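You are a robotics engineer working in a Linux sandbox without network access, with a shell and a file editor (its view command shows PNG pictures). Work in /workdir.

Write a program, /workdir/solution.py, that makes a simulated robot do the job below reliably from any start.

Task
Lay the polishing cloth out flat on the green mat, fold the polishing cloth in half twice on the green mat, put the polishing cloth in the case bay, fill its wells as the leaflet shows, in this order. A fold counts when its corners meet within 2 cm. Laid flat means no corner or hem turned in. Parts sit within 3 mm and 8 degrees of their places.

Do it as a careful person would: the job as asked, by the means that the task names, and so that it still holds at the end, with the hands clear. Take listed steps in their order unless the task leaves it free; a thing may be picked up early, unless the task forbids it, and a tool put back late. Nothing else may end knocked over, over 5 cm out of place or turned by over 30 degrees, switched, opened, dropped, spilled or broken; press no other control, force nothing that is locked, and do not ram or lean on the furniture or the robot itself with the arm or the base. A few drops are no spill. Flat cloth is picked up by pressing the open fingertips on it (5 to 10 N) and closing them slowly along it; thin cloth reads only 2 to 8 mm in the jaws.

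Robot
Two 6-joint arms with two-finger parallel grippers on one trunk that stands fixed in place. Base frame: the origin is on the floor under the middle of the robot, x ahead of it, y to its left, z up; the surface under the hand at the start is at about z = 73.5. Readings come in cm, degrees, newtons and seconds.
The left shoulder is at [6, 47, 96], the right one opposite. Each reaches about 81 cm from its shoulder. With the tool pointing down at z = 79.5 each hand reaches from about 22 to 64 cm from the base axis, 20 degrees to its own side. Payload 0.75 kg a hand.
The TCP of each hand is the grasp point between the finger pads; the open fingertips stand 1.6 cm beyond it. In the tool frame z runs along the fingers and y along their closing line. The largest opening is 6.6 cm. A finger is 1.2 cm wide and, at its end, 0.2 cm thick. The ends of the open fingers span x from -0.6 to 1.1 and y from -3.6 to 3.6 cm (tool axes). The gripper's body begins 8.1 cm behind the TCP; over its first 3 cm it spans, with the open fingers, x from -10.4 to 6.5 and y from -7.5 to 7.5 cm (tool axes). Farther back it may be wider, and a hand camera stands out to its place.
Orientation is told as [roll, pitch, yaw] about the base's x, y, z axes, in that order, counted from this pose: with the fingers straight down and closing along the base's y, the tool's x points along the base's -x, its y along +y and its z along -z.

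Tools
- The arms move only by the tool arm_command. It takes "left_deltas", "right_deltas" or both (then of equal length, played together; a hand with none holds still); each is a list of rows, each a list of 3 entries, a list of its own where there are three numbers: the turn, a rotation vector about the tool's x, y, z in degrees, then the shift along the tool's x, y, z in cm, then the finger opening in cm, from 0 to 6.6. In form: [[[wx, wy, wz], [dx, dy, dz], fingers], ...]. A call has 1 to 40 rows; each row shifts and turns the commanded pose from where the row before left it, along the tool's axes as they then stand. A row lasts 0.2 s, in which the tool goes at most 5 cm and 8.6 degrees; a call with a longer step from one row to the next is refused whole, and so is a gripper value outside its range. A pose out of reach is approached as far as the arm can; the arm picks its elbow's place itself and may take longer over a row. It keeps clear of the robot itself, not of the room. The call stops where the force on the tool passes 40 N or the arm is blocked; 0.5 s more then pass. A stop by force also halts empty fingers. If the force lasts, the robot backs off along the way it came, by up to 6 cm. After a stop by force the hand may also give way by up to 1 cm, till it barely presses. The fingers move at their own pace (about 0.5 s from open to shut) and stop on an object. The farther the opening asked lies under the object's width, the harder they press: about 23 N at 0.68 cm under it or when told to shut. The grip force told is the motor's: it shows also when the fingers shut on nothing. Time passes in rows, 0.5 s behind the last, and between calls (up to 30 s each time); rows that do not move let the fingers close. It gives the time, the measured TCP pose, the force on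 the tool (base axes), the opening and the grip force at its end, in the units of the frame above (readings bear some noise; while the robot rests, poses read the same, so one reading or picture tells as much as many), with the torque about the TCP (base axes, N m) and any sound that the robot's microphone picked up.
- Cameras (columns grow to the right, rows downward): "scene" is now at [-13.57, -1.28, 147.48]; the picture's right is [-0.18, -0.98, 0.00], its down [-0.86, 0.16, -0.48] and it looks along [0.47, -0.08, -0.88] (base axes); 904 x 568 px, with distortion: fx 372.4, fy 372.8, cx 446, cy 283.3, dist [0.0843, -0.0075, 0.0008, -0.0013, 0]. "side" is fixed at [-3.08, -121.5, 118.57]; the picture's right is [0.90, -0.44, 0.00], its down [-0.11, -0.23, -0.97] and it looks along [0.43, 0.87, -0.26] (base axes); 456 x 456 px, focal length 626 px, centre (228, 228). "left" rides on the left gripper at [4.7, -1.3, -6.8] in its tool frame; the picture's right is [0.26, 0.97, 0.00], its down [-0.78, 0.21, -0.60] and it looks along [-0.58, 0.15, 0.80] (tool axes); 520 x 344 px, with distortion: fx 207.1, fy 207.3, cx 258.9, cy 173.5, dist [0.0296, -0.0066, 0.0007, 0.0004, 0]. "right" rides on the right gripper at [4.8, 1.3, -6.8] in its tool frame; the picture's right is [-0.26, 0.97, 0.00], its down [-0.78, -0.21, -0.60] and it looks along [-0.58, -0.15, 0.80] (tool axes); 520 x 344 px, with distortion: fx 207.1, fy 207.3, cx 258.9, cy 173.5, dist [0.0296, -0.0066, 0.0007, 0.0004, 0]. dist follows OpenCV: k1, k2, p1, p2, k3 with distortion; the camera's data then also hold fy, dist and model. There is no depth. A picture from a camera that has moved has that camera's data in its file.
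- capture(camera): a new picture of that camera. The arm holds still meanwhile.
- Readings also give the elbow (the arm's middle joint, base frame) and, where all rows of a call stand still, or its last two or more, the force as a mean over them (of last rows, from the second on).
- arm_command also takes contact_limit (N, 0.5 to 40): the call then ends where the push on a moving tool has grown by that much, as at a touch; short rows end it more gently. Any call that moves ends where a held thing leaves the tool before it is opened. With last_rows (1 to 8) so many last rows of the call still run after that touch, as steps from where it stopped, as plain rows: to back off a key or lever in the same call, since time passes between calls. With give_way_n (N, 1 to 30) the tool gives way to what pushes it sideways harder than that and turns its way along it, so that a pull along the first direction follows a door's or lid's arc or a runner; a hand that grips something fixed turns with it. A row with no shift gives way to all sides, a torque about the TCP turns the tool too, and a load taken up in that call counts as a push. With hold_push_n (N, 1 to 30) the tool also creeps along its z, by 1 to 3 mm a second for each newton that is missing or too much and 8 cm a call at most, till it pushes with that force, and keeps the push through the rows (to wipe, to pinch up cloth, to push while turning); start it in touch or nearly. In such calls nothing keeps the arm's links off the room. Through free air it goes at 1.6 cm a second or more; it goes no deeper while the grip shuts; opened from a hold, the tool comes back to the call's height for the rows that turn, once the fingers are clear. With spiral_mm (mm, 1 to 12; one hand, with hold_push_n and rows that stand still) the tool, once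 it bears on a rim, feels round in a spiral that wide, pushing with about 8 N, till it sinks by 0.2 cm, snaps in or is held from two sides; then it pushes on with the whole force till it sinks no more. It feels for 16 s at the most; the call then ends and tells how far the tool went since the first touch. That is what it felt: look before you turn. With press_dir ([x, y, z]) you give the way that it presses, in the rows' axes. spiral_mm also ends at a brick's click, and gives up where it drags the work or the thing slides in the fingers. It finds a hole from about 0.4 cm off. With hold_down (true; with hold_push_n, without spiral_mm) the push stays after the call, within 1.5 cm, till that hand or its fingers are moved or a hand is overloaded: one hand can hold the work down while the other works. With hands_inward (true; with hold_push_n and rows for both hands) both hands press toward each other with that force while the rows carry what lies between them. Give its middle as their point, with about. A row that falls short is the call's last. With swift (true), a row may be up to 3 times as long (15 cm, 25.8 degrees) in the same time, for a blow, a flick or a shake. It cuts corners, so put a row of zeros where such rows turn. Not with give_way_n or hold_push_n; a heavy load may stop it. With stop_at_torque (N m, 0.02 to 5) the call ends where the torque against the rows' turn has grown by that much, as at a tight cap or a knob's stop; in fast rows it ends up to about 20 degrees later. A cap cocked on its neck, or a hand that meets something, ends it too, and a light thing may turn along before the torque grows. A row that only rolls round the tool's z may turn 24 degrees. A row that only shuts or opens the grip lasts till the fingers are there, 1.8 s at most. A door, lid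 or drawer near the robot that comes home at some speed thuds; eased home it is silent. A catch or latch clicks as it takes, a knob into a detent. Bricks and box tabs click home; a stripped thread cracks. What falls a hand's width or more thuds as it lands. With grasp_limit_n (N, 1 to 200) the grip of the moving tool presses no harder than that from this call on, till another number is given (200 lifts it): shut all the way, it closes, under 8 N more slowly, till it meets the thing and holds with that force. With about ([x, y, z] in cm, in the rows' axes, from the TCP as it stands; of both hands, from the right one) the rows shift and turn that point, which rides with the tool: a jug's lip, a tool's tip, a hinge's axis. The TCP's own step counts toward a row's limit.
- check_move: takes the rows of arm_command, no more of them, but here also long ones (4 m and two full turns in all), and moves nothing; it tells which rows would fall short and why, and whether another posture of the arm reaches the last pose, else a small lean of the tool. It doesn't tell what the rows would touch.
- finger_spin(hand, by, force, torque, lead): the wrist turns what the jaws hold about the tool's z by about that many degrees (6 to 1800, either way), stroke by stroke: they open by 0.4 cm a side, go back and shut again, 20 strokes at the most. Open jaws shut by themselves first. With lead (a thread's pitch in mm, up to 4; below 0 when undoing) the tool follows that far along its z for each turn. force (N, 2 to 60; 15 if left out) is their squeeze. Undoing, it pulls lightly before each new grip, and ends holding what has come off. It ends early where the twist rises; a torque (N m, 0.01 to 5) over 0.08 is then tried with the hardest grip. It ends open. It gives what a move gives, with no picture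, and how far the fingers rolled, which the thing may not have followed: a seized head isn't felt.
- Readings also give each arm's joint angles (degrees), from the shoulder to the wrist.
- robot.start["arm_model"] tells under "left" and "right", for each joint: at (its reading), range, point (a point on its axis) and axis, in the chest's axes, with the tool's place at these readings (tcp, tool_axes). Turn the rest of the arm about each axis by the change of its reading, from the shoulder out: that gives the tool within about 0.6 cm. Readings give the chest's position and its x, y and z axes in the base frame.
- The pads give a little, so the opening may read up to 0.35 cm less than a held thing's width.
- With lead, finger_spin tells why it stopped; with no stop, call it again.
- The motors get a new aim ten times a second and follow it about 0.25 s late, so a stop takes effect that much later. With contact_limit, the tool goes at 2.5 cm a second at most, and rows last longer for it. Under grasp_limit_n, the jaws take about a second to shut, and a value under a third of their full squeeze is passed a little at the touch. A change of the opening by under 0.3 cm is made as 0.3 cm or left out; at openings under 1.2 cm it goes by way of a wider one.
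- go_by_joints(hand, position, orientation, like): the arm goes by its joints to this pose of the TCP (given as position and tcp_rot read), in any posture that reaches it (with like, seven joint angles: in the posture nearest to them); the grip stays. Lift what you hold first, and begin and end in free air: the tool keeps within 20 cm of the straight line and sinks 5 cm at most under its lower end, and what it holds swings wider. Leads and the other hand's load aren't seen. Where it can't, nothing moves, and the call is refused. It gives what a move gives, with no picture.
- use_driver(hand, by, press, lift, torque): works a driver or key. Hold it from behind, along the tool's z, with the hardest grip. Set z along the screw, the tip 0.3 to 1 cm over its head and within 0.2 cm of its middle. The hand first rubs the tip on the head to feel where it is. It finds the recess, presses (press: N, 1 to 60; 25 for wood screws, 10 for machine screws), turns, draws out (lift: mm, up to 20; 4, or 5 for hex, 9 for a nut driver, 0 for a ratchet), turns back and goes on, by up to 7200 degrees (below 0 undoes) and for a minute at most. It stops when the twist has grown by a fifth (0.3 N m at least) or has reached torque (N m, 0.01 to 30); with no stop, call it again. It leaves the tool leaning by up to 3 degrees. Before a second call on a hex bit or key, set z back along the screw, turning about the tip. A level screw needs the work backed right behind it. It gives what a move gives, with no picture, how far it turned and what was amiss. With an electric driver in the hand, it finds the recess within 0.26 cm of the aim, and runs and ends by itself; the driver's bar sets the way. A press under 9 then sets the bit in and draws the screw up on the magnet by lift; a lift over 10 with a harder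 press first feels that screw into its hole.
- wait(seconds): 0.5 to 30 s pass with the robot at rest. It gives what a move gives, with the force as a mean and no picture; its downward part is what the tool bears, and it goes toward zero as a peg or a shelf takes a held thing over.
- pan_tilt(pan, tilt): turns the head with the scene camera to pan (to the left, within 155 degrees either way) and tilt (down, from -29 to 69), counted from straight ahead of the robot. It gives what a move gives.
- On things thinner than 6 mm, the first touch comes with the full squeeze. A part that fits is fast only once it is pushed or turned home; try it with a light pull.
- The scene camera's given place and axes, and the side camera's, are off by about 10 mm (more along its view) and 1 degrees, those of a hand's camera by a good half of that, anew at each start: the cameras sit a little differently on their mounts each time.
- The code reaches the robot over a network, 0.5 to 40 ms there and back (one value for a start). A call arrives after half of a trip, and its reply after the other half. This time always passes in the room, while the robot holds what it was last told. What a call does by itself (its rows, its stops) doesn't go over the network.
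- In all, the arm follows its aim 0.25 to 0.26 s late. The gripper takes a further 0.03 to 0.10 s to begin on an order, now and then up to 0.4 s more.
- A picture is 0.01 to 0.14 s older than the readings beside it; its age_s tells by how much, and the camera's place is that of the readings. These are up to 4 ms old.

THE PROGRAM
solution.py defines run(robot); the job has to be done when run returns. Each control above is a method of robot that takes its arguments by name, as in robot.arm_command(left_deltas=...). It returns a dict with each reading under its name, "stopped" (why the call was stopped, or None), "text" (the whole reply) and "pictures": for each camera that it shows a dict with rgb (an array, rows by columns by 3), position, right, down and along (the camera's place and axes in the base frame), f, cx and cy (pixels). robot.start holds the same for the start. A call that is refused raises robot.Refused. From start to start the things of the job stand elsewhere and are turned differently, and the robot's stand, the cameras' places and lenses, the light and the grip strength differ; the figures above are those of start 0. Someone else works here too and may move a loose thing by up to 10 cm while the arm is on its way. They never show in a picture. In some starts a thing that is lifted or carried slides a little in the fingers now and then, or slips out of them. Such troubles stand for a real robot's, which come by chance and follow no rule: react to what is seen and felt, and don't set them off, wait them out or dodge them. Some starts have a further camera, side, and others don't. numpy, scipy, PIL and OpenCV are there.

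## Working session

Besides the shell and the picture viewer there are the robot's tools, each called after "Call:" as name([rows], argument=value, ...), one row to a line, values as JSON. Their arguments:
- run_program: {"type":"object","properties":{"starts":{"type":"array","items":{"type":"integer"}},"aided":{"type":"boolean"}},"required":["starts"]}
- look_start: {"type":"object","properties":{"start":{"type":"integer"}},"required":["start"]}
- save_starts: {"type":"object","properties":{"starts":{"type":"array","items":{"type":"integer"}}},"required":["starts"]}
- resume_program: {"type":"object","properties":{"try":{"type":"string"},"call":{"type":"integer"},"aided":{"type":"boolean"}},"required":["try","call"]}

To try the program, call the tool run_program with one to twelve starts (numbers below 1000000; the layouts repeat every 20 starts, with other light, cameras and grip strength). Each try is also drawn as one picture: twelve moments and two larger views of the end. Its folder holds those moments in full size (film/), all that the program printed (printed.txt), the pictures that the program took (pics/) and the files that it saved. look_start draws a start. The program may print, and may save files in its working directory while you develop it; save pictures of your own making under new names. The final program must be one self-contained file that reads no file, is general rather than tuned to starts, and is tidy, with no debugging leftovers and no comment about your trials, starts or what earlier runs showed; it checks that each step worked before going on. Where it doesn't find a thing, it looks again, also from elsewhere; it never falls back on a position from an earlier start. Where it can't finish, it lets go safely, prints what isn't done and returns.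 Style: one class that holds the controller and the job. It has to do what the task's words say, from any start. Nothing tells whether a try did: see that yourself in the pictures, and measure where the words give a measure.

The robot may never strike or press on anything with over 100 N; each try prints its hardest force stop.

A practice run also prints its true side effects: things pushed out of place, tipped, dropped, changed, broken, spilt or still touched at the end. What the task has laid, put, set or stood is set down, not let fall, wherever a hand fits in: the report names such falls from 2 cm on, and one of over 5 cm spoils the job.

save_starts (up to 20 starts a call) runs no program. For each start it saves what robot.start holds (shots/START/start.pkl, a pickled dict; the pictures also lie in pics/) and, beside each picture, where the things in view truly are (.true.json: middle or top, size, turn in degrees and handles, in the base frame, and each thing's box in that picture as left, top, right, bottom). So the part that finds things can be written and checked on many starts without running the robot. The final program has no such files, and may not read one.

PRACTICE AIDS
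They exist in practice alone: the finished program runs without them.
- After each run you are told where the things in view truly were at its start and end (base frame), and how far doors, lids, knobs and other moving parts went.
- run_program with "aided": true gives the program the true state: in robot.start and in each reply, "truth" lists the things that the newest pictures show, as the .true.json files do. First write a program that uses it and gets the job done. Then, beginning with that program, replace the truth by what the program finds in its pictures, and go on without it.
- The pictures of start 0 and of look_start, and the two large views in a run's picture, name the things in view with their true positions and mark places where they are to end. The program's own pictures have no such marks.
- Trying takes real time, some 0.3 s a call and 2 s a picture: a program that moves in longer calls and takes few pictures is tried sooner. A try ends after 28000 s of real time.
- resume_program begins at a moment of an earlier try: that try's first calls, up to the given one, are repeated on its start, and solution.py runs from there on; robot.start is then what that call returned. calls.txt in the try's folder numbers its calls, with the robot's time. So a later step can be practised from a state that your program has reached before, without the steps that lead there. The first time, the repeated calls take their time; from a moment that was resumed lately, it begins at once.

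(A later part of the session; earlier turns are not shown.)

```bash
cd /workdir && cat src/40_cloth_hand.py src/45_flat.py
```

```text
    # ----------------------------------------------------- handling the cloth

    def surface(self, point):
        return MAT_Z if np.abs((point - self.mat) @ self.mat_axes)[:2].max() < MAT / 2 else TABLE_Z

    def corner_spot(self, hand, corner, inset, skew=0):
        """Where and how to pinch a corner with level fingertips, best across its middle line; or None."""
        point = corner["tip"] + toward(corner["yaw"]) * inset
        point = at_height(point, self.surface(point))
        x, y, _ = (corner["tip"] - self.mat) @ self.mat_axes
        if x < 0.7 - TABLE_EDGE or y > TABLE_END - 0.7:
            return None
        out = self.bearing(hand, point)
        options = []
        for change in range(-180, 180, 10):
            yaw = corner["yaw"] + skew + change
            if abs(wrap(yaw - out)) > 130:
                continue
            way = np.sign(np.cos(np.radians(yaw - out)))
            for lean in range(0, 39 if way > 0 else 31, 2):
                if self.reaches(hand, point - UP * 1.2, tool_axes(yaw, lean * way)):
                    if self.clearance(point, tool_axes(yaw, lean * way)) > 0.8:
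                        options.append((lean / 2 + abs(wrap(change, 180)) + abs(wrap(yaw - out)) / 20, yaw, lean * way))
                    break
        return (point, tool_axes(*min(options)[1:])) if options else None

    def pressing_step(self, hand, point):
        """How far the command sinks for a few newtons more; the arm is softer farther out."""
        return np.clip(0.45 * (norm((point - self.shoulder[hand])[:2]) / 50) ** 2, 0.18, 0.45)

    def press(self, points, force, rise=9):
        """Sink the fingertips from just over {hand: point} till the force has risen and reads force, friction included."""
        free = {h: self.reading[h + "_ft_force"][2] for h in points}
        steps = {h: self.pressing_step(h, points[h]) for h in points}
        sunk = dict.fromkeys(points, 0)
        while steps:
            before, way = {h: self.pose(h)[0] - points[h] for h in steps}, {}
            for h, off in before.items():
                step = steps[h] * (1.6 if off[2] > 0.9 and self.reading[h + "_ft_force"][2] - free[h] < 5 else 1)
                sunk[h] += step
                way[h] = (self.aim(h)[0] - UP * step - at_height(off, 0) * 0.6 * (off[2] > 0.6), self.aim(h)[1], None)
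            self.play(self.route([way]))
            for h, off in before.items():
                read, height = self.reading[h + "_ft_force"][2], self.pose(h)[0][2] - points[h][2]
                stalled = off[2] - height < steps[h] / 2
                if read > max(force, free[h] + rise * (1 + 0.55 * (not stalled) + 0.8 * (height > 0.55))) or sunk[h] > 3.2:
                    del steps[h]

    def touch_down(self, spots, force=11):
        """Bring the fingertips down on {hand: (point, axes)} and press them on."""
        sinking, free = dict(spots), None
        for height in (3.2, 2.4, 1.8, 1.3):
            self.steer({h: (point + UP * height, axes) for h, (point, axes) in sinking.items()})
            free = free or {h: self.reading[h + "_ft_force"][2] for h in spots}
            sinking = {h: spot for h, spot in sinking.items() if self.reading[h + "_ft_force"][2] - free[h] < 16}
            if not sinking:
                return
        self.press({h: point for h, (point, _) in sinking.items()}, force)

    def slide(self, goals):
        """Slide the pressing fingertips over the table to {hand: point}."""
        starts = {h: (self.pose(h)[0], *self.aim(h)) for h in goals}
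        ways = {h: at_height(goals[h] - starts[h][0], 0) for h in goals}
        log = []
        for _ in range(30):
            rests = {h: at_height(goals[h] - self.pose(h)[0], 0) for h in goals}
            rests = {h: rest for h, rest in rests.items() if rest @ unit(ways[h]) > 0.15}
            log.append("/".join("%.1f,%.0f" % (norm(rest), self.reading[h + "_ft_force"][2]) for h, rest in rests.items()))
            if not rests:
                break
            most = max(map(norm, rests.values()))
            share, way = np.clip(0.7, 0.3 / most, 3 / most), {}
            for h, rest in rests.items():
                start, aimed, axes = starts[h]
                gone = at_height(self.pose(h)[0] - start, 0)
                drift = gone - unit(ways[h]) * (gone @ unit(ways[h]))
                point = at_height(self.aim(h)[0] + rest * share - drift * 0.5, self.pose(h)[0][2] + aimed[2] - start[2])
                way[h] = (point, axes, None)
            if not self.play(self.route([way], 1)):
                break
        self.trace("slid " + " ".join(log), goals)

    def lift_off(self, *hands):
        """Take the sideways push off the pressing fingertips, then lift them."""
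        ends = {h: (self.pose(h)[0], *self.aim(h)) for h in hands}
        self.play(self.route([{h: (at_height(end, aimed[2]), axes, None) for h, (end, aimed, axes) in ends.items()},
                              {h: (end + UP * 3.5, axes, None) for h, (end, _, axes) in ends.items()}], 0.9))

    def peek(self, tag):
        pass

    def holds_all(self):
        return all(map(self.holds, HANDS))

    def correct_touch(self, spots, tolerance):
        """Set pressing fingertips down anew where they have missed {hand: (point, axes)}."""
        for _ in range(2):
            misses = {h: at_height(spots[h][0] - self.pose(h)[0], 0) for h in spots}
            aims = {h: self.aim(h) for h in spots if norm(misses[h]) > tolerance}
            self.trace("miss %s" % [m[:2].round(2) for m in misses.values()], [])
            if not aims:
                return
            self.play(self.route([{h: (point + misses[h] * share + UP * lift, axes, None) for h, (point, axes) in aims.items()}
                                  for share, lift in ((0, 2.6), (1, 2.6), (1, 0))], 0.7))

    def pinch(self, spots, force, tolerance=0.6):
        """Press the open fingers on {hand: (point, axes)}, shut them and lift a little; True if all hold."""
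        self.touch_down(spots, force)
        self.correct_touch(spots, tolerance)
        light = {h: point for h, (point, _) in spots.items() if self.reading[h + "_ft_force"][2] < force - 1}
        self.press(light, force, 0)
        self.trace("down off %s" % [(self.pose(h)[0] - spots[h][0]).round(2) for h in spots], spots)
        self.peek("down")
        if any(norm(self.pose(h)[0] - spots[h][0]) > 3.5 for h in spots):
            self.lift_off(*spots)
            return False
        eased = {h: (self.aim(h)[0] + UP * 0.6 * self.pressing_step(h, spots[h][0]), self.aim(h)[1], 0) for h in spots}
        if not self.play(self.route([eased, eased])):
            self.press({h: point for h, (point, _) in spots.items()}, force)
            self.grip({h: [0, 0] for h in spots})
        self.play(self.route([{h: (point + UP * 2.6, axes, 0) for h, (point, axes) in spots.items()}], 0.8))
        self.grip({h: [0] for h in spots})
        self.trace("pinch", spots)
        self.peek("up")
        return all(map(self.holds, spots))

    def corner_spots(self, corners, inset, skew=0):
        """Spots for pinching {hand: corner} with the grippers clear of each other, or None."""
        spots = {h: self.corner_spot(h, corner, inset, skew) for h, corner in corners.items()}
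        if None in spots.values():
            return None
        return spots if self.hands_apart(*(spots.get(h, self.pose(h)) for h in HANDS)) > 2 else None

    def take_corners(self, corners, inset=INSET):
        """Pinch {hand: corner} and lift them a little; False if one cannot be had.

        Close to its tip a pinch takes all layers of a corner, farther in only the top one.
        """
        self.tried = self.tried[-6:] + [c["tip"] for c in corners.values()]
        doubts = {h: self.own_doubt(corners[h]) for h in corners}
        for more, skew in ((0, 0), (0.3, 0), (0.5, 40), (0.8, -40)):
            spots = self.corner_spots(corners, inset + more, skew)
            if spots is None:
                return False
            self.approach({h: (point + UP * 4.5, axes) for h, (point, axes) in spots.items()}, OPEN)
            corners = {h: self.corner_from_hand(h, corners[h]) for h in corners}
            if None in corners.values():
                return False
            spots = self.corner_spots(corners, inset + more, skew) or spots
            for h in spots:
                self.grip_turn[h] = yaw_of(spots[h][1]) - corners[h]["yaw"]
                self.grip_doubt[h] = min(self.own_doubt(corners[h]), doubts[h])
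            self.approach({h: (point + UP * 4, axes) for h, (point, axes) in spots.items()}, 4.6 + 2 * more)
            if self.pinch(spots, 12.5):
                return True
            corners = {h: corners[h] for h in corners if not self.holds(h)}
        return False

    def held_station(self, hand, point, inward, least=0):
        """The station at which the held corner's middle line points inward, as far as the wrist turns."""
        yaw, out = self.station(hand)[1], self.bearing(hand, point)
        return point, np.clip(yaw + wrap(inward + self.grip_turn[hand] - yaw), out - 140, out + 140), least

    def let_go(self, *hands, opening=5.5, back=0):
        """Open the fingers, draw them back along themselves and lift them off the cloth."""
        self.let_go_at = [(self.pose(h)[0], self.grip_doubt[h]) for h in hands if self.holds(h)]
        self.grip({h: np.minimum([2, 4, 5.5, 5.5], opening) for h in hands})
        aims = {h: self.aim(h) for h in hands}
        self.play(self.route([{h: (point - axes[:, 2] * back + UP * z, axes, None) for h, (point, axes) in aims.items()}
                              for z in (0, 6 - back)], 1.7))

    def put_down(self):
        """Lower whatever the hands still hold of the cloth onto the mat, and let go."""
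        holding = list(filter(self.holds, HANDS))
        if any(p[2] > MAT_Z + 6 or p[0] < self.mat[0] - TABLE_EDGE + 2 for p, _ in map(self.pose, holding)):
            holding = holding[:1]
            self.grip({OTHER[holding[0]]: [3, OPEN, OPEN]})
            self.park(OTHER[holding[0]])
            self.drag(holding[0], True)
        if holding:
            self.play(self.route([{h: (at_height(self.aim(h)[0], MAT_Z + 0.5), self.aim(h)[1], None) for h in holding}], 1.5))
            self.let_go(*holding)

    def hand_gap(self):
        return norm(self.pose("left")[0] - self.pose("right")[0])

    def draw_taut(self, stations_at, span, most, lag):
        """Part the hands till the cloth between them holds them back by lag; gives the span that it allows."""
        while span < most and self.carry([stations_at(span)], 1) and span - self.hand_gap() < lag and self.holds_all():
            span += 0.7 if span - self.hand_gap() > lag - 0.7 or 26 < span < 33 else 1.3
        return self.hand_gap() - 0.3

    def trace(self, tag, hands):
        pass

    # ----------------------------------------------------- laying it out flat

    def laying_line(self):
        """The y at which to lay the cloth, and the x up to which the hands then reach its far corners."""
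        def rated(y):
            spot = self.corner_spot("right", {"tip": vec(self.mat[0] - 15.5, y - 15.5, MAT_Z), "yaw": 45}, INSET)
            x = self.farthest_hem(y)
            return (abs(y - self.mat[1]) + 4 * max(0, self.mat[0] + 12.5 - x)
                    + (20 if spot is None else abs(wrap(yaw_of(spot[1]) - 45, 180)) / 10)), y, x

        self.line = self.line or min(map(rated, self.mat[1] + np.arange(-2.4, 2.5, 0.8)))[1:]
        return self.line

    def farthest_hem(self, y):
        """The x up to which both hands can stroke out the far corners of a cloth whose middle is at y."""
        for x in self.mat[0] + np.arange(13, -2, -0.5):
            points = {h: vec(x - 0.9, y + SIDE[h] * (CLOTH / 2 - 0.9), MAT_Z) for h in HANDS}
            if all(self.sliding_axes(h, point, point) is not None for h, point in points.items()):
                break
        return x

    def square_corners(self, sight):
        """The corners of a cloth that lies about square: far left, near left, near right, far right."""
        return [self.box_corner(sight, way) for way in (45, 135, 225, 315)]

    def is_flat(self, sight, lenience=0):
        corners = self.square_corners(sight)
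        tips = np.array([c["tip"] for c in corners])
        hems = norm(tips - np.roll(tips, 1, 0))
        self.trace("flat? area %.0f hems %s angles %s blunt %s over %.1f" % (sight["area"], hems.round(1), np.round([c["angle"] for c in corners]), np.round([c["blunt"] for c in corners], 1), self.overhang(sight)), [])
        return (sight["area"] > 862 - 15 * lenience and hems.min() > 28.5 - lenience / 2
                and all(60 < c["angle"] < 105 and c["blunt"] < 0.8 for c in corners)
                and self.overhang(sight) < 0.6 + lenience and abs(wrap(heading(tips[0] - tips[1]))) < 15)

    def is_nearly_flat(self, sight, pulled):
        """Whether pulling the far corners would do: they lie a little short, or the whole cloth lies too near."""
        corners = self.square_corners(sight)
        tips = np.array([c["tip"] for c in corners])
        hanging = tips[:, 0] < self.mat[0] - TABLE_EDGE + 1.5
        if hanging.any() and sight["area"] > max(600, 0.74 * np.prod(sight["sides"])):
            return True
        return (sight["area"] > (0.85 * np.prod(sight["sides"]) if hanging.any() else 740)
                and norm(tips - np.roll(tips, 1, 0))[[0, 2]].min() > 24.5
                and tips[[0, 3], 0].min() > min(self.mat[0] + 3.5, self.laying_line()[1] - 5)
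                and all(hanging[i] or self.corner_doubt(corners[i]) < 1.5 for i in (1, 2))
                and all(self.own_doubt(c) < 2.5 and not (pulled and c["angle"] > 105) for c in corners[::3]))

    def held_doubts(self, corner):
        """The doubts with which this corner was taken, if a hand has just let go of it."""
        return [doubt for point, doubt in self.let_go_at if norm((corner["tip"] - point)[:2]) < 3.2]

    def tries_at(self, corner):
        return sum(norm(corner["tip"] - tip) < 1.5 for tip in self.tried)

    def own_doubt(self, corner):
        """Like corner_doubt, but a good corner stays trusted however the fingers have bent it."""
        return min([self.corner_doubt(corner), 4] + [max(doubt, 0.9) for doubt in self.held_doubts(corner)])

    def drawing_goal(self):
        return vec(np.clip(self.mat[0] - 13, 34, 39), np.clip(self.mat[1] - 12, -5, 4), MAT_Z)

    def drag(self, hand, lift):
        """Bring the held corner down at the drawing goal, so that the cloth trails behind it.

        With lift, the cloth is first hung up and taken out over the mat.
        """
        goal = self.drawing_goal()
        if lift:
            point, yaw, _ = self.station(hand)
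            run = self.on_mat(11, TABLE_END - 3) - goal if hand == "left" else vec(17, 14, 0)
            tops = [goal + UP * 36 + run * share for share in np.arange(1, 0, -0.1)]
            top = next((p for p in tops if self.leaning(hand, p + toward(45) * 2, yaw, 30) is not None), tops[-1])
            self.carry([{hand: (at_height(point, MAT_Z + 36), yaw, 0)}, {hand: (top, yaw, 30)}])
        back = heading(self.aim(hand)[0] - goal)
        self.carry([{hand: self.held_station(hand, at_height(goal + toward(back) * gap, z), back)}
                    for gap, z in ((6, MAT_Z + 3), (2.5, MAT_Z + 0.8), (0, MAT_Z + 0.3))])
        self.trace("dragged", [hand])

    def draw_out(self, sight):
        """Draw the cloth across the mat by one corner, which straightens the hems that meet there.

        Best is a corner that points at the goal from afar, since the rest then stays behind and opens out.
        """
        goal = self.drawing_goal()

        def must_lift(hand, corner):
            way = corner["tip"] - goal
            return hand == "right" or norm(way) < 12 or abs(wrap(heading(way) - corner["yaw"])) > 110

        def cost(option):
            hand, c = option
            place = 5 if must_lift(hand, c) else max(0, (c["tip"] - goal) @ vec(1, 0.8, 0) - 14) / 6
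            return min(self.corner_doubt(c), 4) + (hand == "right") + 3 * self.tries_at(c) + place

        options = [(h, c) for c in sight["corners"] for h in HANDS if self.corner_spot(h, c, INSET)]
        if options:
            hand, corner = min(options, key=cost)
            self.trace("draw out %s" % (corner["tip"] - self.mat), [])
            if self.take_corners({hand: corner}):
                self.drag(hand, must_lift(hand, corner))

    def hem_to_take(self, sight, wish, weight):
        """The two corners that look most like the ends of one hem: (cost, corners, way); or None.

        The way is 1 where the cloth lies ahead of that hem and -1 where behind; one against the wish costs weight.
        """
        options = []
        for left, right in permutations(sight["corners"], 2):
            hem = left["tip"] - right["tip"]
            if norm(hem) < 16 or abs(wrap(heading(hem) - 90)) > 75:
                continue
            line = right["tip"] + hem * np.linspace(0.1, 0.9, 9)[:, None]
            astray = norm(line[:, None] - sight["outline"]).min(1).max()
            way = -np.sign(np.cross(hem, sight["outline"].mean(0) - right["tip"])[2])
            cost = (sum(self.own_doubt(c) + 2 * self.tries_at(c) for c in (left, right)) + astray / 4
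                    + max((28.5 - norm(hem)) / 3, min((norm(hem) - 29.5) * 1.2, 5), 0) + weight * (way != wish)
                    + 1.5 * (not self.held_doubts(left) + self.held_doubts(right)))
            options.append((cost, {"left": left, "right": right}, way))
        options.sort(key=lambda option: option[0])
        return next((option for option in options if self.corner_spots(option[1], INSET)), None)

    def hem_stations(self, x, y, height, span, way, least=0):
        """Both hands on a hem that lies across at x, with the cloth toward way (1 ahead, -1 behind)."""
        return {h: self.held_station(h, vec(x, y + SIDE[h] * span / 2, MAT_Z + height), -SIDE[h] * (90 - 45 * way),
                                     least) for h in HANDS}

    def laying_path(self, span, way):
        """The stations that lay the cloth down from its hanging height, trailing toward way; or None.

        Trailing behind, it is let down beside the table and drawn up over the edge, which smooths it. Trailing
        ahead, it is swung out and drawn a long way, which unrolls whatever is turned under.
        """
        (y, farthest), height, x = self.laying_line(), CLOTH + 4 + 1.5 * way, self.mat[0]
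        far, brink = min(x + 10.5, farthest - 2), x - TABLE_EDGE - 4
        near = next(at for at in np.arange(brink + 6.5, x, 0.5)
                    if all(self.leaning(h, vec(at - 0.5, y + SIDE[h] * 14, MAT_Z + 1)) is not None for h in HANDS))
        for short in np.arange(0, 15, 0.5):
            if way < 0:
                steps = ((x - 14, height, 25), (brink, height, 10), (brink, 20, 0), (brink + 12, 10, 0),
                         (far - short - 9, 3.5, 0), (far - short + 0.3, 1.8, 0), (far - short, 0.3, 0))
            else:
                out = x + 15 - short
                steps = ((out - 12, height, 25), (out, height, 25), (out - 10, 26, 20), (near + 8, 10, 0),
                         (near + 2, 4, 0), (near, 1.2, 0))
            path = [self.hem_stations(at, y + max(0, span - CLOTH) / 2, z, span, way, lean) for at, z, lean in steps]
            if self.ways_along(path[:2], 1) and self.ways_along(path[-2:], 1) and self.ways_along(path, 2):
                return path
        return None

    def lay_out(self, corners, way):
        """Hang the cloth from two corners and lay it down trailing toward way; gives the way it was laid, or 0.

        Where they prove not to be the ends of a hem, it is drawn over the table's edge to bare true corners.
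        """
        path = self.take_corners(corners, TIP_INSET) and self.laying_path(CLOTH - 1, way)
        if not path:
            return 0
        x, y, height = (path[0]["left"][0] + path[0]["right"][0]) / 2 - UP * (MAT_Z - 0.5)
        lifted = {h: (point + UP * 4, yaw, lean) for h, (point, yaw, lean) in zip(HANDS, map(self.station, HANDS))}
        gap = min(self.hand_gap() - 0.5, 25.5)
        if not (self.carry([lifted, self.hem_stations(x, y, CLOTH - 7, min(gap, 24), way, 25)], 3.5)
                and self.carry([self.hem_stations(x, y, height, gap, way, 25)], 1.4)):
            return 0
        span = self.draw_taut(lambda span: self.hem_stations(x, y, height, span, way, 25), gap + 1, 44, 3.45 + 0.35 * way)
        self.trace("hang %.1f way %d" % (span, way), HANDS)
        way = way if 25 < span < 31.5 else -1
        path = self.holds_all() and self.laying_path(span + 0.8, way)
        legs = path and (((path[:3], 3), (path[3:], 2.2)) if way < 0 else ((path[:1], 1), (path[1:3], 4.6), (path[3:], 2.2)))
        if not (legs and all(self.carry(*leg) and self.holds_all() for leg in legs)):
            return 0
        self.trace("laid", HANDS)
        self.let_go(*HANDS, opening=3.6)
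        return way

    def sliding_axes(self, hand, start, end):
        """Tool axes with which the shut fingertips can stroke the mat from start to end; or None."""
        far = max(start, end, key=lambda p: norm(p - self.shoulder[hand])) - UP * 1.2
        out = self.bearing(hand, far)
        for change in sorted(range(-90, 91, 30), key=abs):
            leaning = [turn(toward(out - 90) * lean) @ tool_axes(out + change) for lean in range(0, 47, 3)]
            leaning = [axes for axes in leaning if self.reaches(hand, far, axes, 1.5)]
            axes = next((axes for margin in (4, 2.5, 1.5) for axes in leaning if self.reaches(hand, far, axes, margin)), None)
            if axes is not None and min(self.clearance(p, axes, 0) for p in (start, end)) > 0.8:
                return axes
        return None

    def corner_stroke(self, hand, corner, goal):
        """The stroke (start, axes, end) that brings a far corner to goal; None if there is none.

        Where the corner is out of reach, the fingertips push it ahead from a place farther back on the side hem.
        """
        for back, short in [(0, 0), (0, 0.4), (0, 0.8)] + [(back, 0.4) for back in np.arange(1.5, 16, 1.5)]:
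            inward = -135 * SIDE[hand]
            turned = np.clip(wrap(corner["yaw"] - inward), -5, 5) if back else wrap(corner["yaw"] - inward)
            start = at_height(corner["tip"] + toward(inward + turned) * 1.3 - toward(turned) * back, MAT_Z)
            end = goal + toward(inward) * 1.3 - vec(back + short, 0, 0)
            axes = self.sliding_axes(hand, start, end)
            if axes is not None:
                return start + UP * (0.1 + 0.49 * np.sin(np.radians(lean_of(axes)))), axes, end
        return None

    def pull_corners(self, sight):
        """Stroke the far corners out to where they belong, which draws the whole cloth onto the mat.

        Where that is out of reach, corners that have just been let go are first smoothed as far as the hands get.
        """
        far_left, near_left, near_right, far_right = self.square_corners(sight)
        corners, near = {"left": far_left, "right": far_right}, np.array([near_left["tip"], near_right["tip"]])
        middle = vec(np.clip(near[:, 0].max() + CLOTH + 0.2, self.mat[0] + 12.4, self.mat[0] + 17),
                     np.clip(near[:, 1].mean(), self.mat[1] - 2.4, self.mat[1] + 2), MAT_Z)
        if self.held_doubts(far_right) and self.laying_line()[1] < self.mat[0] + 12:
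            middle[:2] = self.laying_line()[::-1]
        self.let_go_at = []

        def strokes():
            plan = {h: self.corner_stroke(h, corners[h], middle + vec(0, SIDE[h] * (CLOTH / 2 + 0.1), 0)) for h in HANDS}
            return None if None in plan.values() else plan

        plan = strokes()
        if plan is None:
            return
        self.approach({h: (point + UP * 6, axes) for h, (point, axes, _) in plan.items()}, OPEN)
        corners = {h: self.corner_from_hand(h, corners[h]) for h in HANDS}
        plan = None if None in corners.values() else strokes()
        if plan is None:
            return
        self.trace("strokes %s" % [((p - self.mat)[:2].round(1), (e - self.mat)[:2].round(1)) for p, _, e in plan.values()], [])
        self.approach({h: (point + UP * 4.5, axes) for h, (point, axes, _) in plan.items()}, 0)
        self.touch_down({h: plan[h][:2] for h in HANDS})
        self.correct_touch({h: plan[h][:2] for h in HANDS}, 0.45)
        self.slide({h: plan[h][2] for h in HANDS})
        self.lift_off(*HANDS)

    def unfold(self, sight):
        """Hang a folded cloth up by the top layer of its open corner, and draw it out."""
        if self.take_corners({"left": self.box_corner(sight, self.fold_heading + 135)}, 3.2):
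            self.drag("left", True)
        self.put_down()

    def lay_flat(self):
        """Lay the cloth out till it is seen to lie flat on the mat; gives that sight, or None."""
        laid, pulls = 0, 0
        for attempt in range(60):
            sight = self.see_cloth()
            if sight is None or self.is_flat(sight, min(0.5 * (attempt // 8 + max(0, pulls - 1)), 1.5)):
                return sight
            if pulls < 3 and self.is_nearly_flat(sight, pulls):
                pulls += 1
                self.pull_corners(sight)
                continue
            hem = self.hem_to_take(sight, -laid or -1, 6 if laid else 2)
            self.trace("hem %s" % (hem and (round(hem[0], 1), hem[2]),), [])
            laid, pulls = 0, 0
            if hem and hem[0] < (13 if self.tried else 2.5):
                laid = self.lay_out(*hem[1:])
            else:
                self.draw_out(sight)
            self.put_down()
        return None
```

```bash
cd /workdir && cat src/50_fold.py src/90_job.py
```

```text
    # --------------------------------------------------------------- folding

    def level_spot(self, hand, point, yaw, least=0, skew=0, margin=2.4):
        """A pose on the mat with level fingertips, or None.

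        It leans along its yaw as the reach needs, and turns up to skew away from the shoulder where that helps.
        """
        options = []
        for change in np.arange(0, skew + 1, 10):
            turned = yaw + change * np.sign(wrap(self.bearing(hand, point) - yaw))
            for lean in range(least, 43, 2):
                spot = at_height(point, MAT_Z + 0.1 + 0.49 * np.sin(np.radians(lean))), tool_axes(turned, lean)
                if self.reaches(hand, spot[0] - UP * 1.2, spot[1], margin):
                    if self.clearance(*spot, 4.8) > 0.6:
                        options.append((lean + change, spot))
                    break
        return min(options, key=lambda option: option[0])[1] if options else None

    def look_placed(self, hand):
        """A hand's picture, with the arm's error learnt anew from the mat's edges in it."""
        camera = self.look(hand)
        change, seen = self.fit_camera(camera, self.mat_edges(), (12, 5, 2), vec(0.5, 0.5, 0.4, 1.5, 1.5, 1.5))
        if np.sort(seen.reshape(4, -1).sum(1))[1] >= 5:
            self.note_arm_error(hand, camera["read"], self.pose_behind(self.moved(camera, change)))
        return self.mounted(camera, self.true_pose(hand, *camera["read"]))

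    def edge_middle(self, camera, middle, inward):
        """The middle of a full-length edge of the cloth, as this camera shows it near middle; or None.

        What the edge lacks of its length lies in waves, most of them in its far half.
        """
        outline = self.cloth_outline(camera)
        if outline is None:
            return None
        along = np.cross(UP, inward)
        along *= np.sign(along[0])
        u, v = ((outline[0][outline[1]] - middle) @ axis for axis in (along, inward))
        near = v[(abs(u) < 3) & (abs(v) < 3)]
        if len(near) < 8:
            return None
        v = v - np.median(near)
        ends = [u[(abs(u - end * CLOTH / 2) < 3) & (v > 1.2) & (v < 4.5)] for end in (1, -1)]
        if min(len(end) for end in ends) < 6:
            return None
        far, close = (np.median(end) for end in ends)
        self.trace("edge %.2f" % (far - close), [])
        slack = max(0, CLOTH + 0.2 - (far - close))
        return middle + along * ((far + close) / 2 + slack * 0.3) + inward * np.median(near)

    def ridge_stations(self, centre, across, span, height, least=0):
        """Both hands facing each other on a ridge that runs from right to left with the heading across."""
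        return {h: self.held_station(h, at_height(centre + toward(across) * SIDE[h] * span / 2, MAT_Z + height),
                                     across + 90 + 90 * SIDE[h], least) for h in HANDS}

    def edge_near(self, camera, point, inward):
        """The point moved along inward onto the cloth's edge, as this camera shows it; or None."""
        outline = self.cloth_outline(camera, point)
        if outline is None:
            return None
        u, v = ((outline[0][outline[1]] - point) @ axis for axis in (np.cross(UP, inward), inward))
        near = v[(abs(u) < 3) & (abs(v) < 2.5)]
        return point + inward * np.median(near) if len(near) >= 8 else None

    def ridge_path(self, end, across, span, way, least):
        """The stations that hang a doubled cloth up by its ridge, swing it out and lay it, the ridge at end."""
        return [self.ridge_stations(end - toward(way) * back, across, span, height, least)
                for back, height in ((13, 17), (19, 15.5), (11, 8.3), (5, 3.5), (0, 1.2))]

    def strip_spots(self, hem, fold, far):
        """Where to take the once folded cloth, with the hand far on the lower hem and the other one near the fold.

        Gives (effort, {hand: spot}); the effort is endless where the hands do not get there together.
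        """
        across, near = heading(hem - fold), OTHER[far]
        first = self.level_spot(far, hem - toward(across) * 0.1, across, 0, 0, 1.7)
        options = [(np.inf, None)]
        for skew in (0, 10, 20, 30, 45) if first else ():
            for least in range(18, 43, 4):
                second = self.level_spot(near, fold + toward(across) * 0.8, across - SIDE[near] * skew, least, 0, 1.7)
                apart = self.hands_apart(first, second) if second else 0
                if apart > 2:
                    effort = lean_of(first[1]) + skew + lean_of(second[1]) / 2 + 12 * max(0, 3 - apart) + 8 * (far == "right")
                    options.append((effort, {far: first, near: second}))
        return min(options, key=lambda option: option[0])

    def take_sides(self, sight):
        """Pinch the flat cloth at the middles of its side hems; True if both hold."""
        middles = {h: (self.box_corner(sight, 45 * SIDE[h])["tip"] + self.box_corner(sight, 135 * SIDE[h])["tip"]) / 2
                   for h in HANDS}
        inward = {h: unit(middles[OTHER[h]] - middles[h]) for h in HANDS}
        for force in (15, 17):
            self.approach({h: (p + UP * 14, self.leaning(h, p + UP * 14, heading(inward[h]))) for h, p in middles.items()}, OPEN)
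            spots = {}
            for h in middles:
                middle = self.edge_middle(self.look_placed(h), middles[h], inward[h])
                middle = middles[h] if middle is None else middle
                spots[h] = self.level_spot(h, middle + inward[h] * 1.2, heading(inward[h]) - 13, 0, 30)
                self.grip_turn[h] = 0
            if None in spots.values():
                return False
            self.approach({h: (point + UP * 4, axes) for h, (point, axes) in spots.items()}, 4.8)
            if self.pinch(spots, force):
                return True
            middles = {h: middles[h] for h in HANDS if not self.holds(h)}
        return False

    def fold_once(self, sight):
        """Lift the flat cloth by the middles of its side hems and lay it down doubled; True if it was laid."""
        if not self.take_sides(sight):
            return False
        left, right = (self.pose(h)[0] for h in HANDS)
        span, centre, across = self.hand_gap(), (left + right) / 2, left - right

        def path(end, span):
            stations = self.ridge_path(end, 90, span, 180, 20)
            return stations[:-1] + [self.ridge_stations(end, 90, span, 1.0)]

        def cost(end):
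            effort = min(self.strip_spots(end + vec(13.8, 0, 0), end - vec(1.4, 0, 0), h)[0] for h in HANDS)
            off = abs(end[1] - self.mat[1])
            return min(effort, 200) + off + max(0, off - 3) * 8 + 40 * max(0, 1 - self.room_along(path(end, span + 0.5)))

        end = min((vec(max(self.mat[0] - 16.6, 32), self.mat[1] + y, MAT_Z) for y in (-3.6, -3, -2, -1, 0, 1, 2, 3, 3.6)), key=cost)
        self.trace("strip at %s cost %.0f" % (end - self.mat, cost(end)), [])
        if not self.carry([self.ridge_stations(centre, heading(across), span, z) for z in (8, 17)] + path(end, span)[:1], 1.7):
            return False
        span = self.draw_taut(lambda span: path(end, span)[0], span, span + 6, 1.9)
        if not (self.holds_all() and self.carry(path(end, span)[1:], 3.5)):
            return False
        self.trace("laid", HANDS)
        self.let_go(*HANDS)
        return True

    def take_strip(self, sight):
        """Pinch the once folded cloth across its middle; gives the heading from its fold to its hems, or None.

        A pinch takes one layer only, so the upper hem is first stroked back to bare the lower one, on which it rides.
        """
        hem, fold = ((self.box_corner(sight, way)["tip"] + self.box_corner(sight, -way)["tip"]) / 2 for way in (45, 135))
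        across, far = unit(hem - fold), min(HANDS, key=lambda h: self.strip_spots(hem, fold, h)[0])
        near, spots = OTHER[far], self.strip_spots(hem, fold, far)[1]
        if spots is None:
            return None

        def hover(hand, height, back=0.0, aside=0.0, opening=None):
            point = spots[hand][0] + UP * height - across * back + np.cross(UP, across) * SIDE[hand] * aside
            return {hand: (point, spots[hand][1], opening)}

        self.approach({h: hover(h, 13, 5)[h][:2] for h in HANDS}, OPEN)
        for h in HANDS:
            self.look_placed(h)
        self.trace("far %s scene %s %s" % (far, hem - self.mat, fold - self.mat), [])
        self.play(self.route([{**hover(far, 4, 1.3, 0, 4.6), **hover(near, 7, 3, 11, 4.3)}], 3))
        self.touch_down({far: hover(far, 0, 1.3)[far][:2]})
        start = self.pose(far)[0]
        self.slide({far: start - across * 1.5})
        self.trace("slid %s" % (self.pose(far)[0] - start), [])
        self.lift_off(far)
        self.play(self.route([hover(far, 4, opening=4.3), hover(near, 4), {far: (None, None, None)}], 3))
        hem, fold = self.edge_near(self.look(far), hem, across), self.edge_near(self.look(near), fold, across)
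        if hem is None or fold is None:
            return None
        spots = self.strip_spots(hem, fold, far)[1] or spots
        self.trace("hem %s fold %s width %.2f" % (hem - self.mat, fold - self.mat, (hem - fold) @ across), [])
        if not self.pinch(spots, 13, 0.2):
            again = {h: spot for h, spot in spots.items() if not self.holds(h)}
            self.play(self.route([{h: (point + UP * 4, axes, 4.3) for h, (point, axes) in again.items()}] * 3, 3))
            hem = self.edge_near(self.look(far), hem, across) if far in again else None
            if hem is not None:
                again[far] = (at_height(hem - across * 0.25, spots[far][0][2]), spots[far][1])
            if not self.pinch(again, 15, 0.2):
                return None
        return heading(across) if self.holds_all() else None

    def take_square(self, sight):
        """Pinch the twice folded cloth at both ends of its last fold; gives that fold's heading, or None."""
        ends = [self.box_corner(sight, self.fold_heading + way)["tip"] for way in (45, -45)]
        across = unit(ends[0] - ends[1])
        inward = np.cross(UP, across)
        ends = [ends[0] - across * 1.3 + inward * 0.7, ends[1] + across * 0.4 + inward * 0.7]
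        far = min(HANDS, key=lambda h: self.strip_spots(*ends, h)[0])
        spots = self.strip_spots(*ends, far)[1]
        if spots is None:
            return None
        self.approach({h: (point + UP * 7 - across * 2, axes) for h, (point, axes) in spots.items()}, OPEN)
        edge = self.edge_near(self.look_placed(far), sum(ends) / 2 - inward * 0.7, inward)
        self.look_placed(OTHER[far])
        if edge is not None:
            spots = self.strip_spots(*(end + edge + inward * 0.7 - sum(ends) / 2 for end in ends), far)[1] or spots
        self.approach({h: (point + UP * 4.5, axes) for h, (point, axes) in spots.items()}, 2.6)
        return heading(across) if self.pinch(spots, 15) else None

    def fold_again(self, sight):
        """Hang the cloth up by its second fold, made anew or already there, and lay it with that fold toward the case."""
        taken = self.take_strip(sight) if self.is_strip(sight) else self.take_square(sight)
        if taken is None:
            return False
        held = {h: self.aim(h) for h in HANDS}
        middle = (held["left"][0] + held["right"][0]) / 2
        self.trace("apart %.1f" % self.hands_apart(held["left"], held["right"]), HANDS)

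        def poses(centre, across, z, wish=0):
            rotation, way = turn(UP * (across - taken)), {}
            for h, (point, axes) in held.items():
                point = at_height(centre, MAT_Z + z) + rotation @ at_height(point - middle, 0)
                rolls = sorted(range(-45, 46, 3), key=lambda roll: abs(roll - wish))
                rolled = (turn(toward(across) * roll) @ rotation @ axes for roll in rolls)
                way[h] = (point, next((axes for axes in rolled if self.reaches(h, point, axes, 1.7)), None), None)
            return way

        def possible(ways):
            return all(all(way[h][1] is not None for h in HANDS) and self.hands_apart(*(way[h][:2] for h in HANDS)) > 1
                       for way in ways)

        def path(end, across):
            return [poses(end + toward(across + 90) * back, across, z, ROLL * share)
                    for back, z, share in ((13, 18.5, 0), (18, 16.5, 0), (10.5, 8.3, 0.5), (5, 3.5, 1), (0, 1.4, 1))]

        def cost(place):
            end, across = place
            square = np.array([end + toward(across) * side + toward(across + 90) * back for side in (-8, 8) for back in (-0.5, 15.2)])
            if np.abs((square - self.mat) @ self.mat_axes)[:, :2].max() > MAT / 2 - 0.2:
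                return np.inf
            last = poses(end, across, 1.4, ROLL)
            if not possible([last]) or self.level_spot("right", end + toward(across + 90) * 1.5, across, 0, 10) is None:
                return np.inf
            room = min(self.clearance(*last[h][:2], 3) for h in HANDS)
            rolls = [rotvec(last[h][1] @ (turn(UP * (across - taken)) @ held[h][1]).T) @ toward(across) for h in HANDS]
            self.rolls = rolls
            return (abs(across) / 10 + (ROLL - min(rolls)) / 4
                    - (end - self.mat) @ vec(0.4, 0.1, 0) + 40 * max(0, 1 - room))

        places = [(self.on_mat(x, y), across) for x in np.arange(-9, 1, 1.5) for y in range(-14, 3, 2) for across in (-15, 0, 15, 30, 45)]
        place = next((place for place in sorted(places, key=cost) if cost(place) < np.inf and possible(path(*place))), None)
        if place is None:
            return False
        ways, hung = path(*place), poses(middle, taken, 17.5)
        self.trace("R square at %s %d cost %.0f rolls %s" % (place[0] - self.mat, place[1], cost(place), np.round(self.rolls)), [])
        if not self.play(self.route([poses(middle, taken, 8), hung], 1.5)):
            return False
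        self.across = taken
        self.peek('hung')
        if not (self.play(self.route(ways[:1], 2)) and self.holds_all() and self.play(self.route(ways[1:], 3))):
            return False
        for _ in range(2):
            self.steer({h: ways[-1][h][:2] for h in HANDS})
        self.across = place[1]
        self.trace("laid", HANDS)
        self.peek('laid')
        self.let_go(*HANDS, opening=2, back=2.5)
        self.fold_heading = place[1] - 90
        return True

    def stow_cloth(self, sight):
        """Pinch the folded cloth's last fold and draw it over the case's rim into the bay."""
        if not (self.survey() and self.place_by_case()):
            return False
        hand, bay = "right", self.in_case(*BAY[:2])
        case_error = self.arm_errors[hand][-1]
        ends = [self.box_corner(sight, self.fold_heading + way)["tip"] for way in (45, -45)]
        middle, yaw = (ends[0] + ends[1]) / 2, heading(ends[0] - ends[1])
        inward = toward(yaw + 90)
        spot = self.level_spot(hand, middle + inward * 0.7, yaw, 0, 10)
        if spot is None:
            return False
        self.approach({hand: (middle + UP * 7, spot[1])}, OPEN)
        for bite in (2.0, 2.4, 2.8):
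            middle = self.edge_near(self.look_placed(hand), middle, inward)
            spot = None if middle is None else self.level_spot(hand, middle + inward * (bite - 0.6) / 2, yaw, 0, 10)
            if spot is None:
                return False
            self.approach({hand: (spot[0] + UP * 4.5, spot[1])}, bite + 0.6)
            if self.pinch({hand: spot}, 15):
                break
            self.approach({hand: (middle + UP * 7, spot[1])}, OPEN)
        else:
            return False
        self.grip_turn[hand] = yaw_of(spot[1]) - heading(inward)
        self.arm_errors[hand].append(case_error)
        tail, stations = middle + inward * 11, []
        for x, y, z in ((4.5, 14, 4.5), (3.5, 7, 4.5), (1.8, 0, 4.5), (1.2, -4, 3), (1, -6.8, 2)):
            point = at_height(bay + vec(x, y, 0), MAT_Z + z)
            while self.leaning(hand, point - UP, None) is None or lean_of(self.leaning(hand, point - UP, None)) > 40:
                point = point - toward(self.bearing(hand, point)) * 0.5
            tail = point + unit(at_height(tail - point, 0)) * 11
            stations.append({hand: self.held_station(hand, point, heading(tail - point))})
        if not self.carry(stations, 1.5):
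            return False
        self.steer({hand: (point, self.aim(hand)[1])})
        self.trace("laid", [hand])
        self.let_go(hand, opening=3)
        return True

    # ---------------------------------------------------------------- the job

    @staticmethod
    def is_strip(sight):
        return 410 < sight["area"] < 464 and sight["sides"][0] < 16.3 and 28.5 < sight["sides"][1] < 31.2

    @staticmethod
    def is_square(sight, lenience=0):
        """Whether the twice folded cloth has the outline that it has only where its corners meet."""
        return 212 - 4 * lenience < sight["area"] < 245 and sight["sides"][1] < 16.3 + 0.4 * lenience

    def cloth_in_bay(self):
        if not self.survey():
            return False
        bay = self.in_case(*BAY[:2], FLOOR_Z)
        outline = self.cloth_outline(self.look("scene"), bay, FLOOR_Z + 0.6)
        if outline is None:
            return False
        local = (outline[0] - bay) @ self.case_axes
        area = cv2.contourArea(local[:, :2].astype(np.float32))
        self.trace("R in bay: area %.0f from %s to %s" % (area, local.min(0)[:2], local.max(0)[:2]), [])
        return area > 120 and np.percentile(np.abs(local[:, :2]).max(1), 90) < 10.4

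    def attempt(self, step, sight):
        """Do one step with the cloth, lay down what is still held and look at the outcome."""
        step(sight)
        self.put_down()
        return self.see_cloth()

    def do_cloth(self):
        """Lay the cloth flat, fold it twice and stow it; what goes wrong is tried again, if need be from the start."""
        for count in range(7):
            sight = self.lay_flat()
            if sight is None:
                return False
            self.done, self.fold_heading = [STEPS[0]], -90
            sight = self.attempt(self.fold_once, sight)
            for _ in range(4):
                if sight and self.is_strip(sight):
                    sight = self.attempt(self.fold_again, sight)
            for _ in range(3):
                if sight and self.is_square(sight, count // 2):
                    self.done = STEPS[:2]
                    sight = self.attempt(self.stow_cloth, sight)
                    if self.cloth_in_bay():
                        self.done = STEPS[:3]
                        return True
            if sight and 0.75 * np.prod(sight["sides"]) < sight["area"] < 500:
                self.unfold(sight)
        return False

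    def fill_well(self, name):
        for _ in range(4):
            if self.survey() and name in self.places and self.take_part(name) and self.insert_part(name):
                self.seated.append(name)
                return True
            if self.held:
                return False
        return False

    def work(self):
        self.park()
        if not (self.calibrate_head() and all(map(self.calibrate_arm, HANDS)) and self.survey()):
            return
        if not self.do_cloth():
            return
        for name in PARTS:
            if not self.fill_well(name):
                return
```

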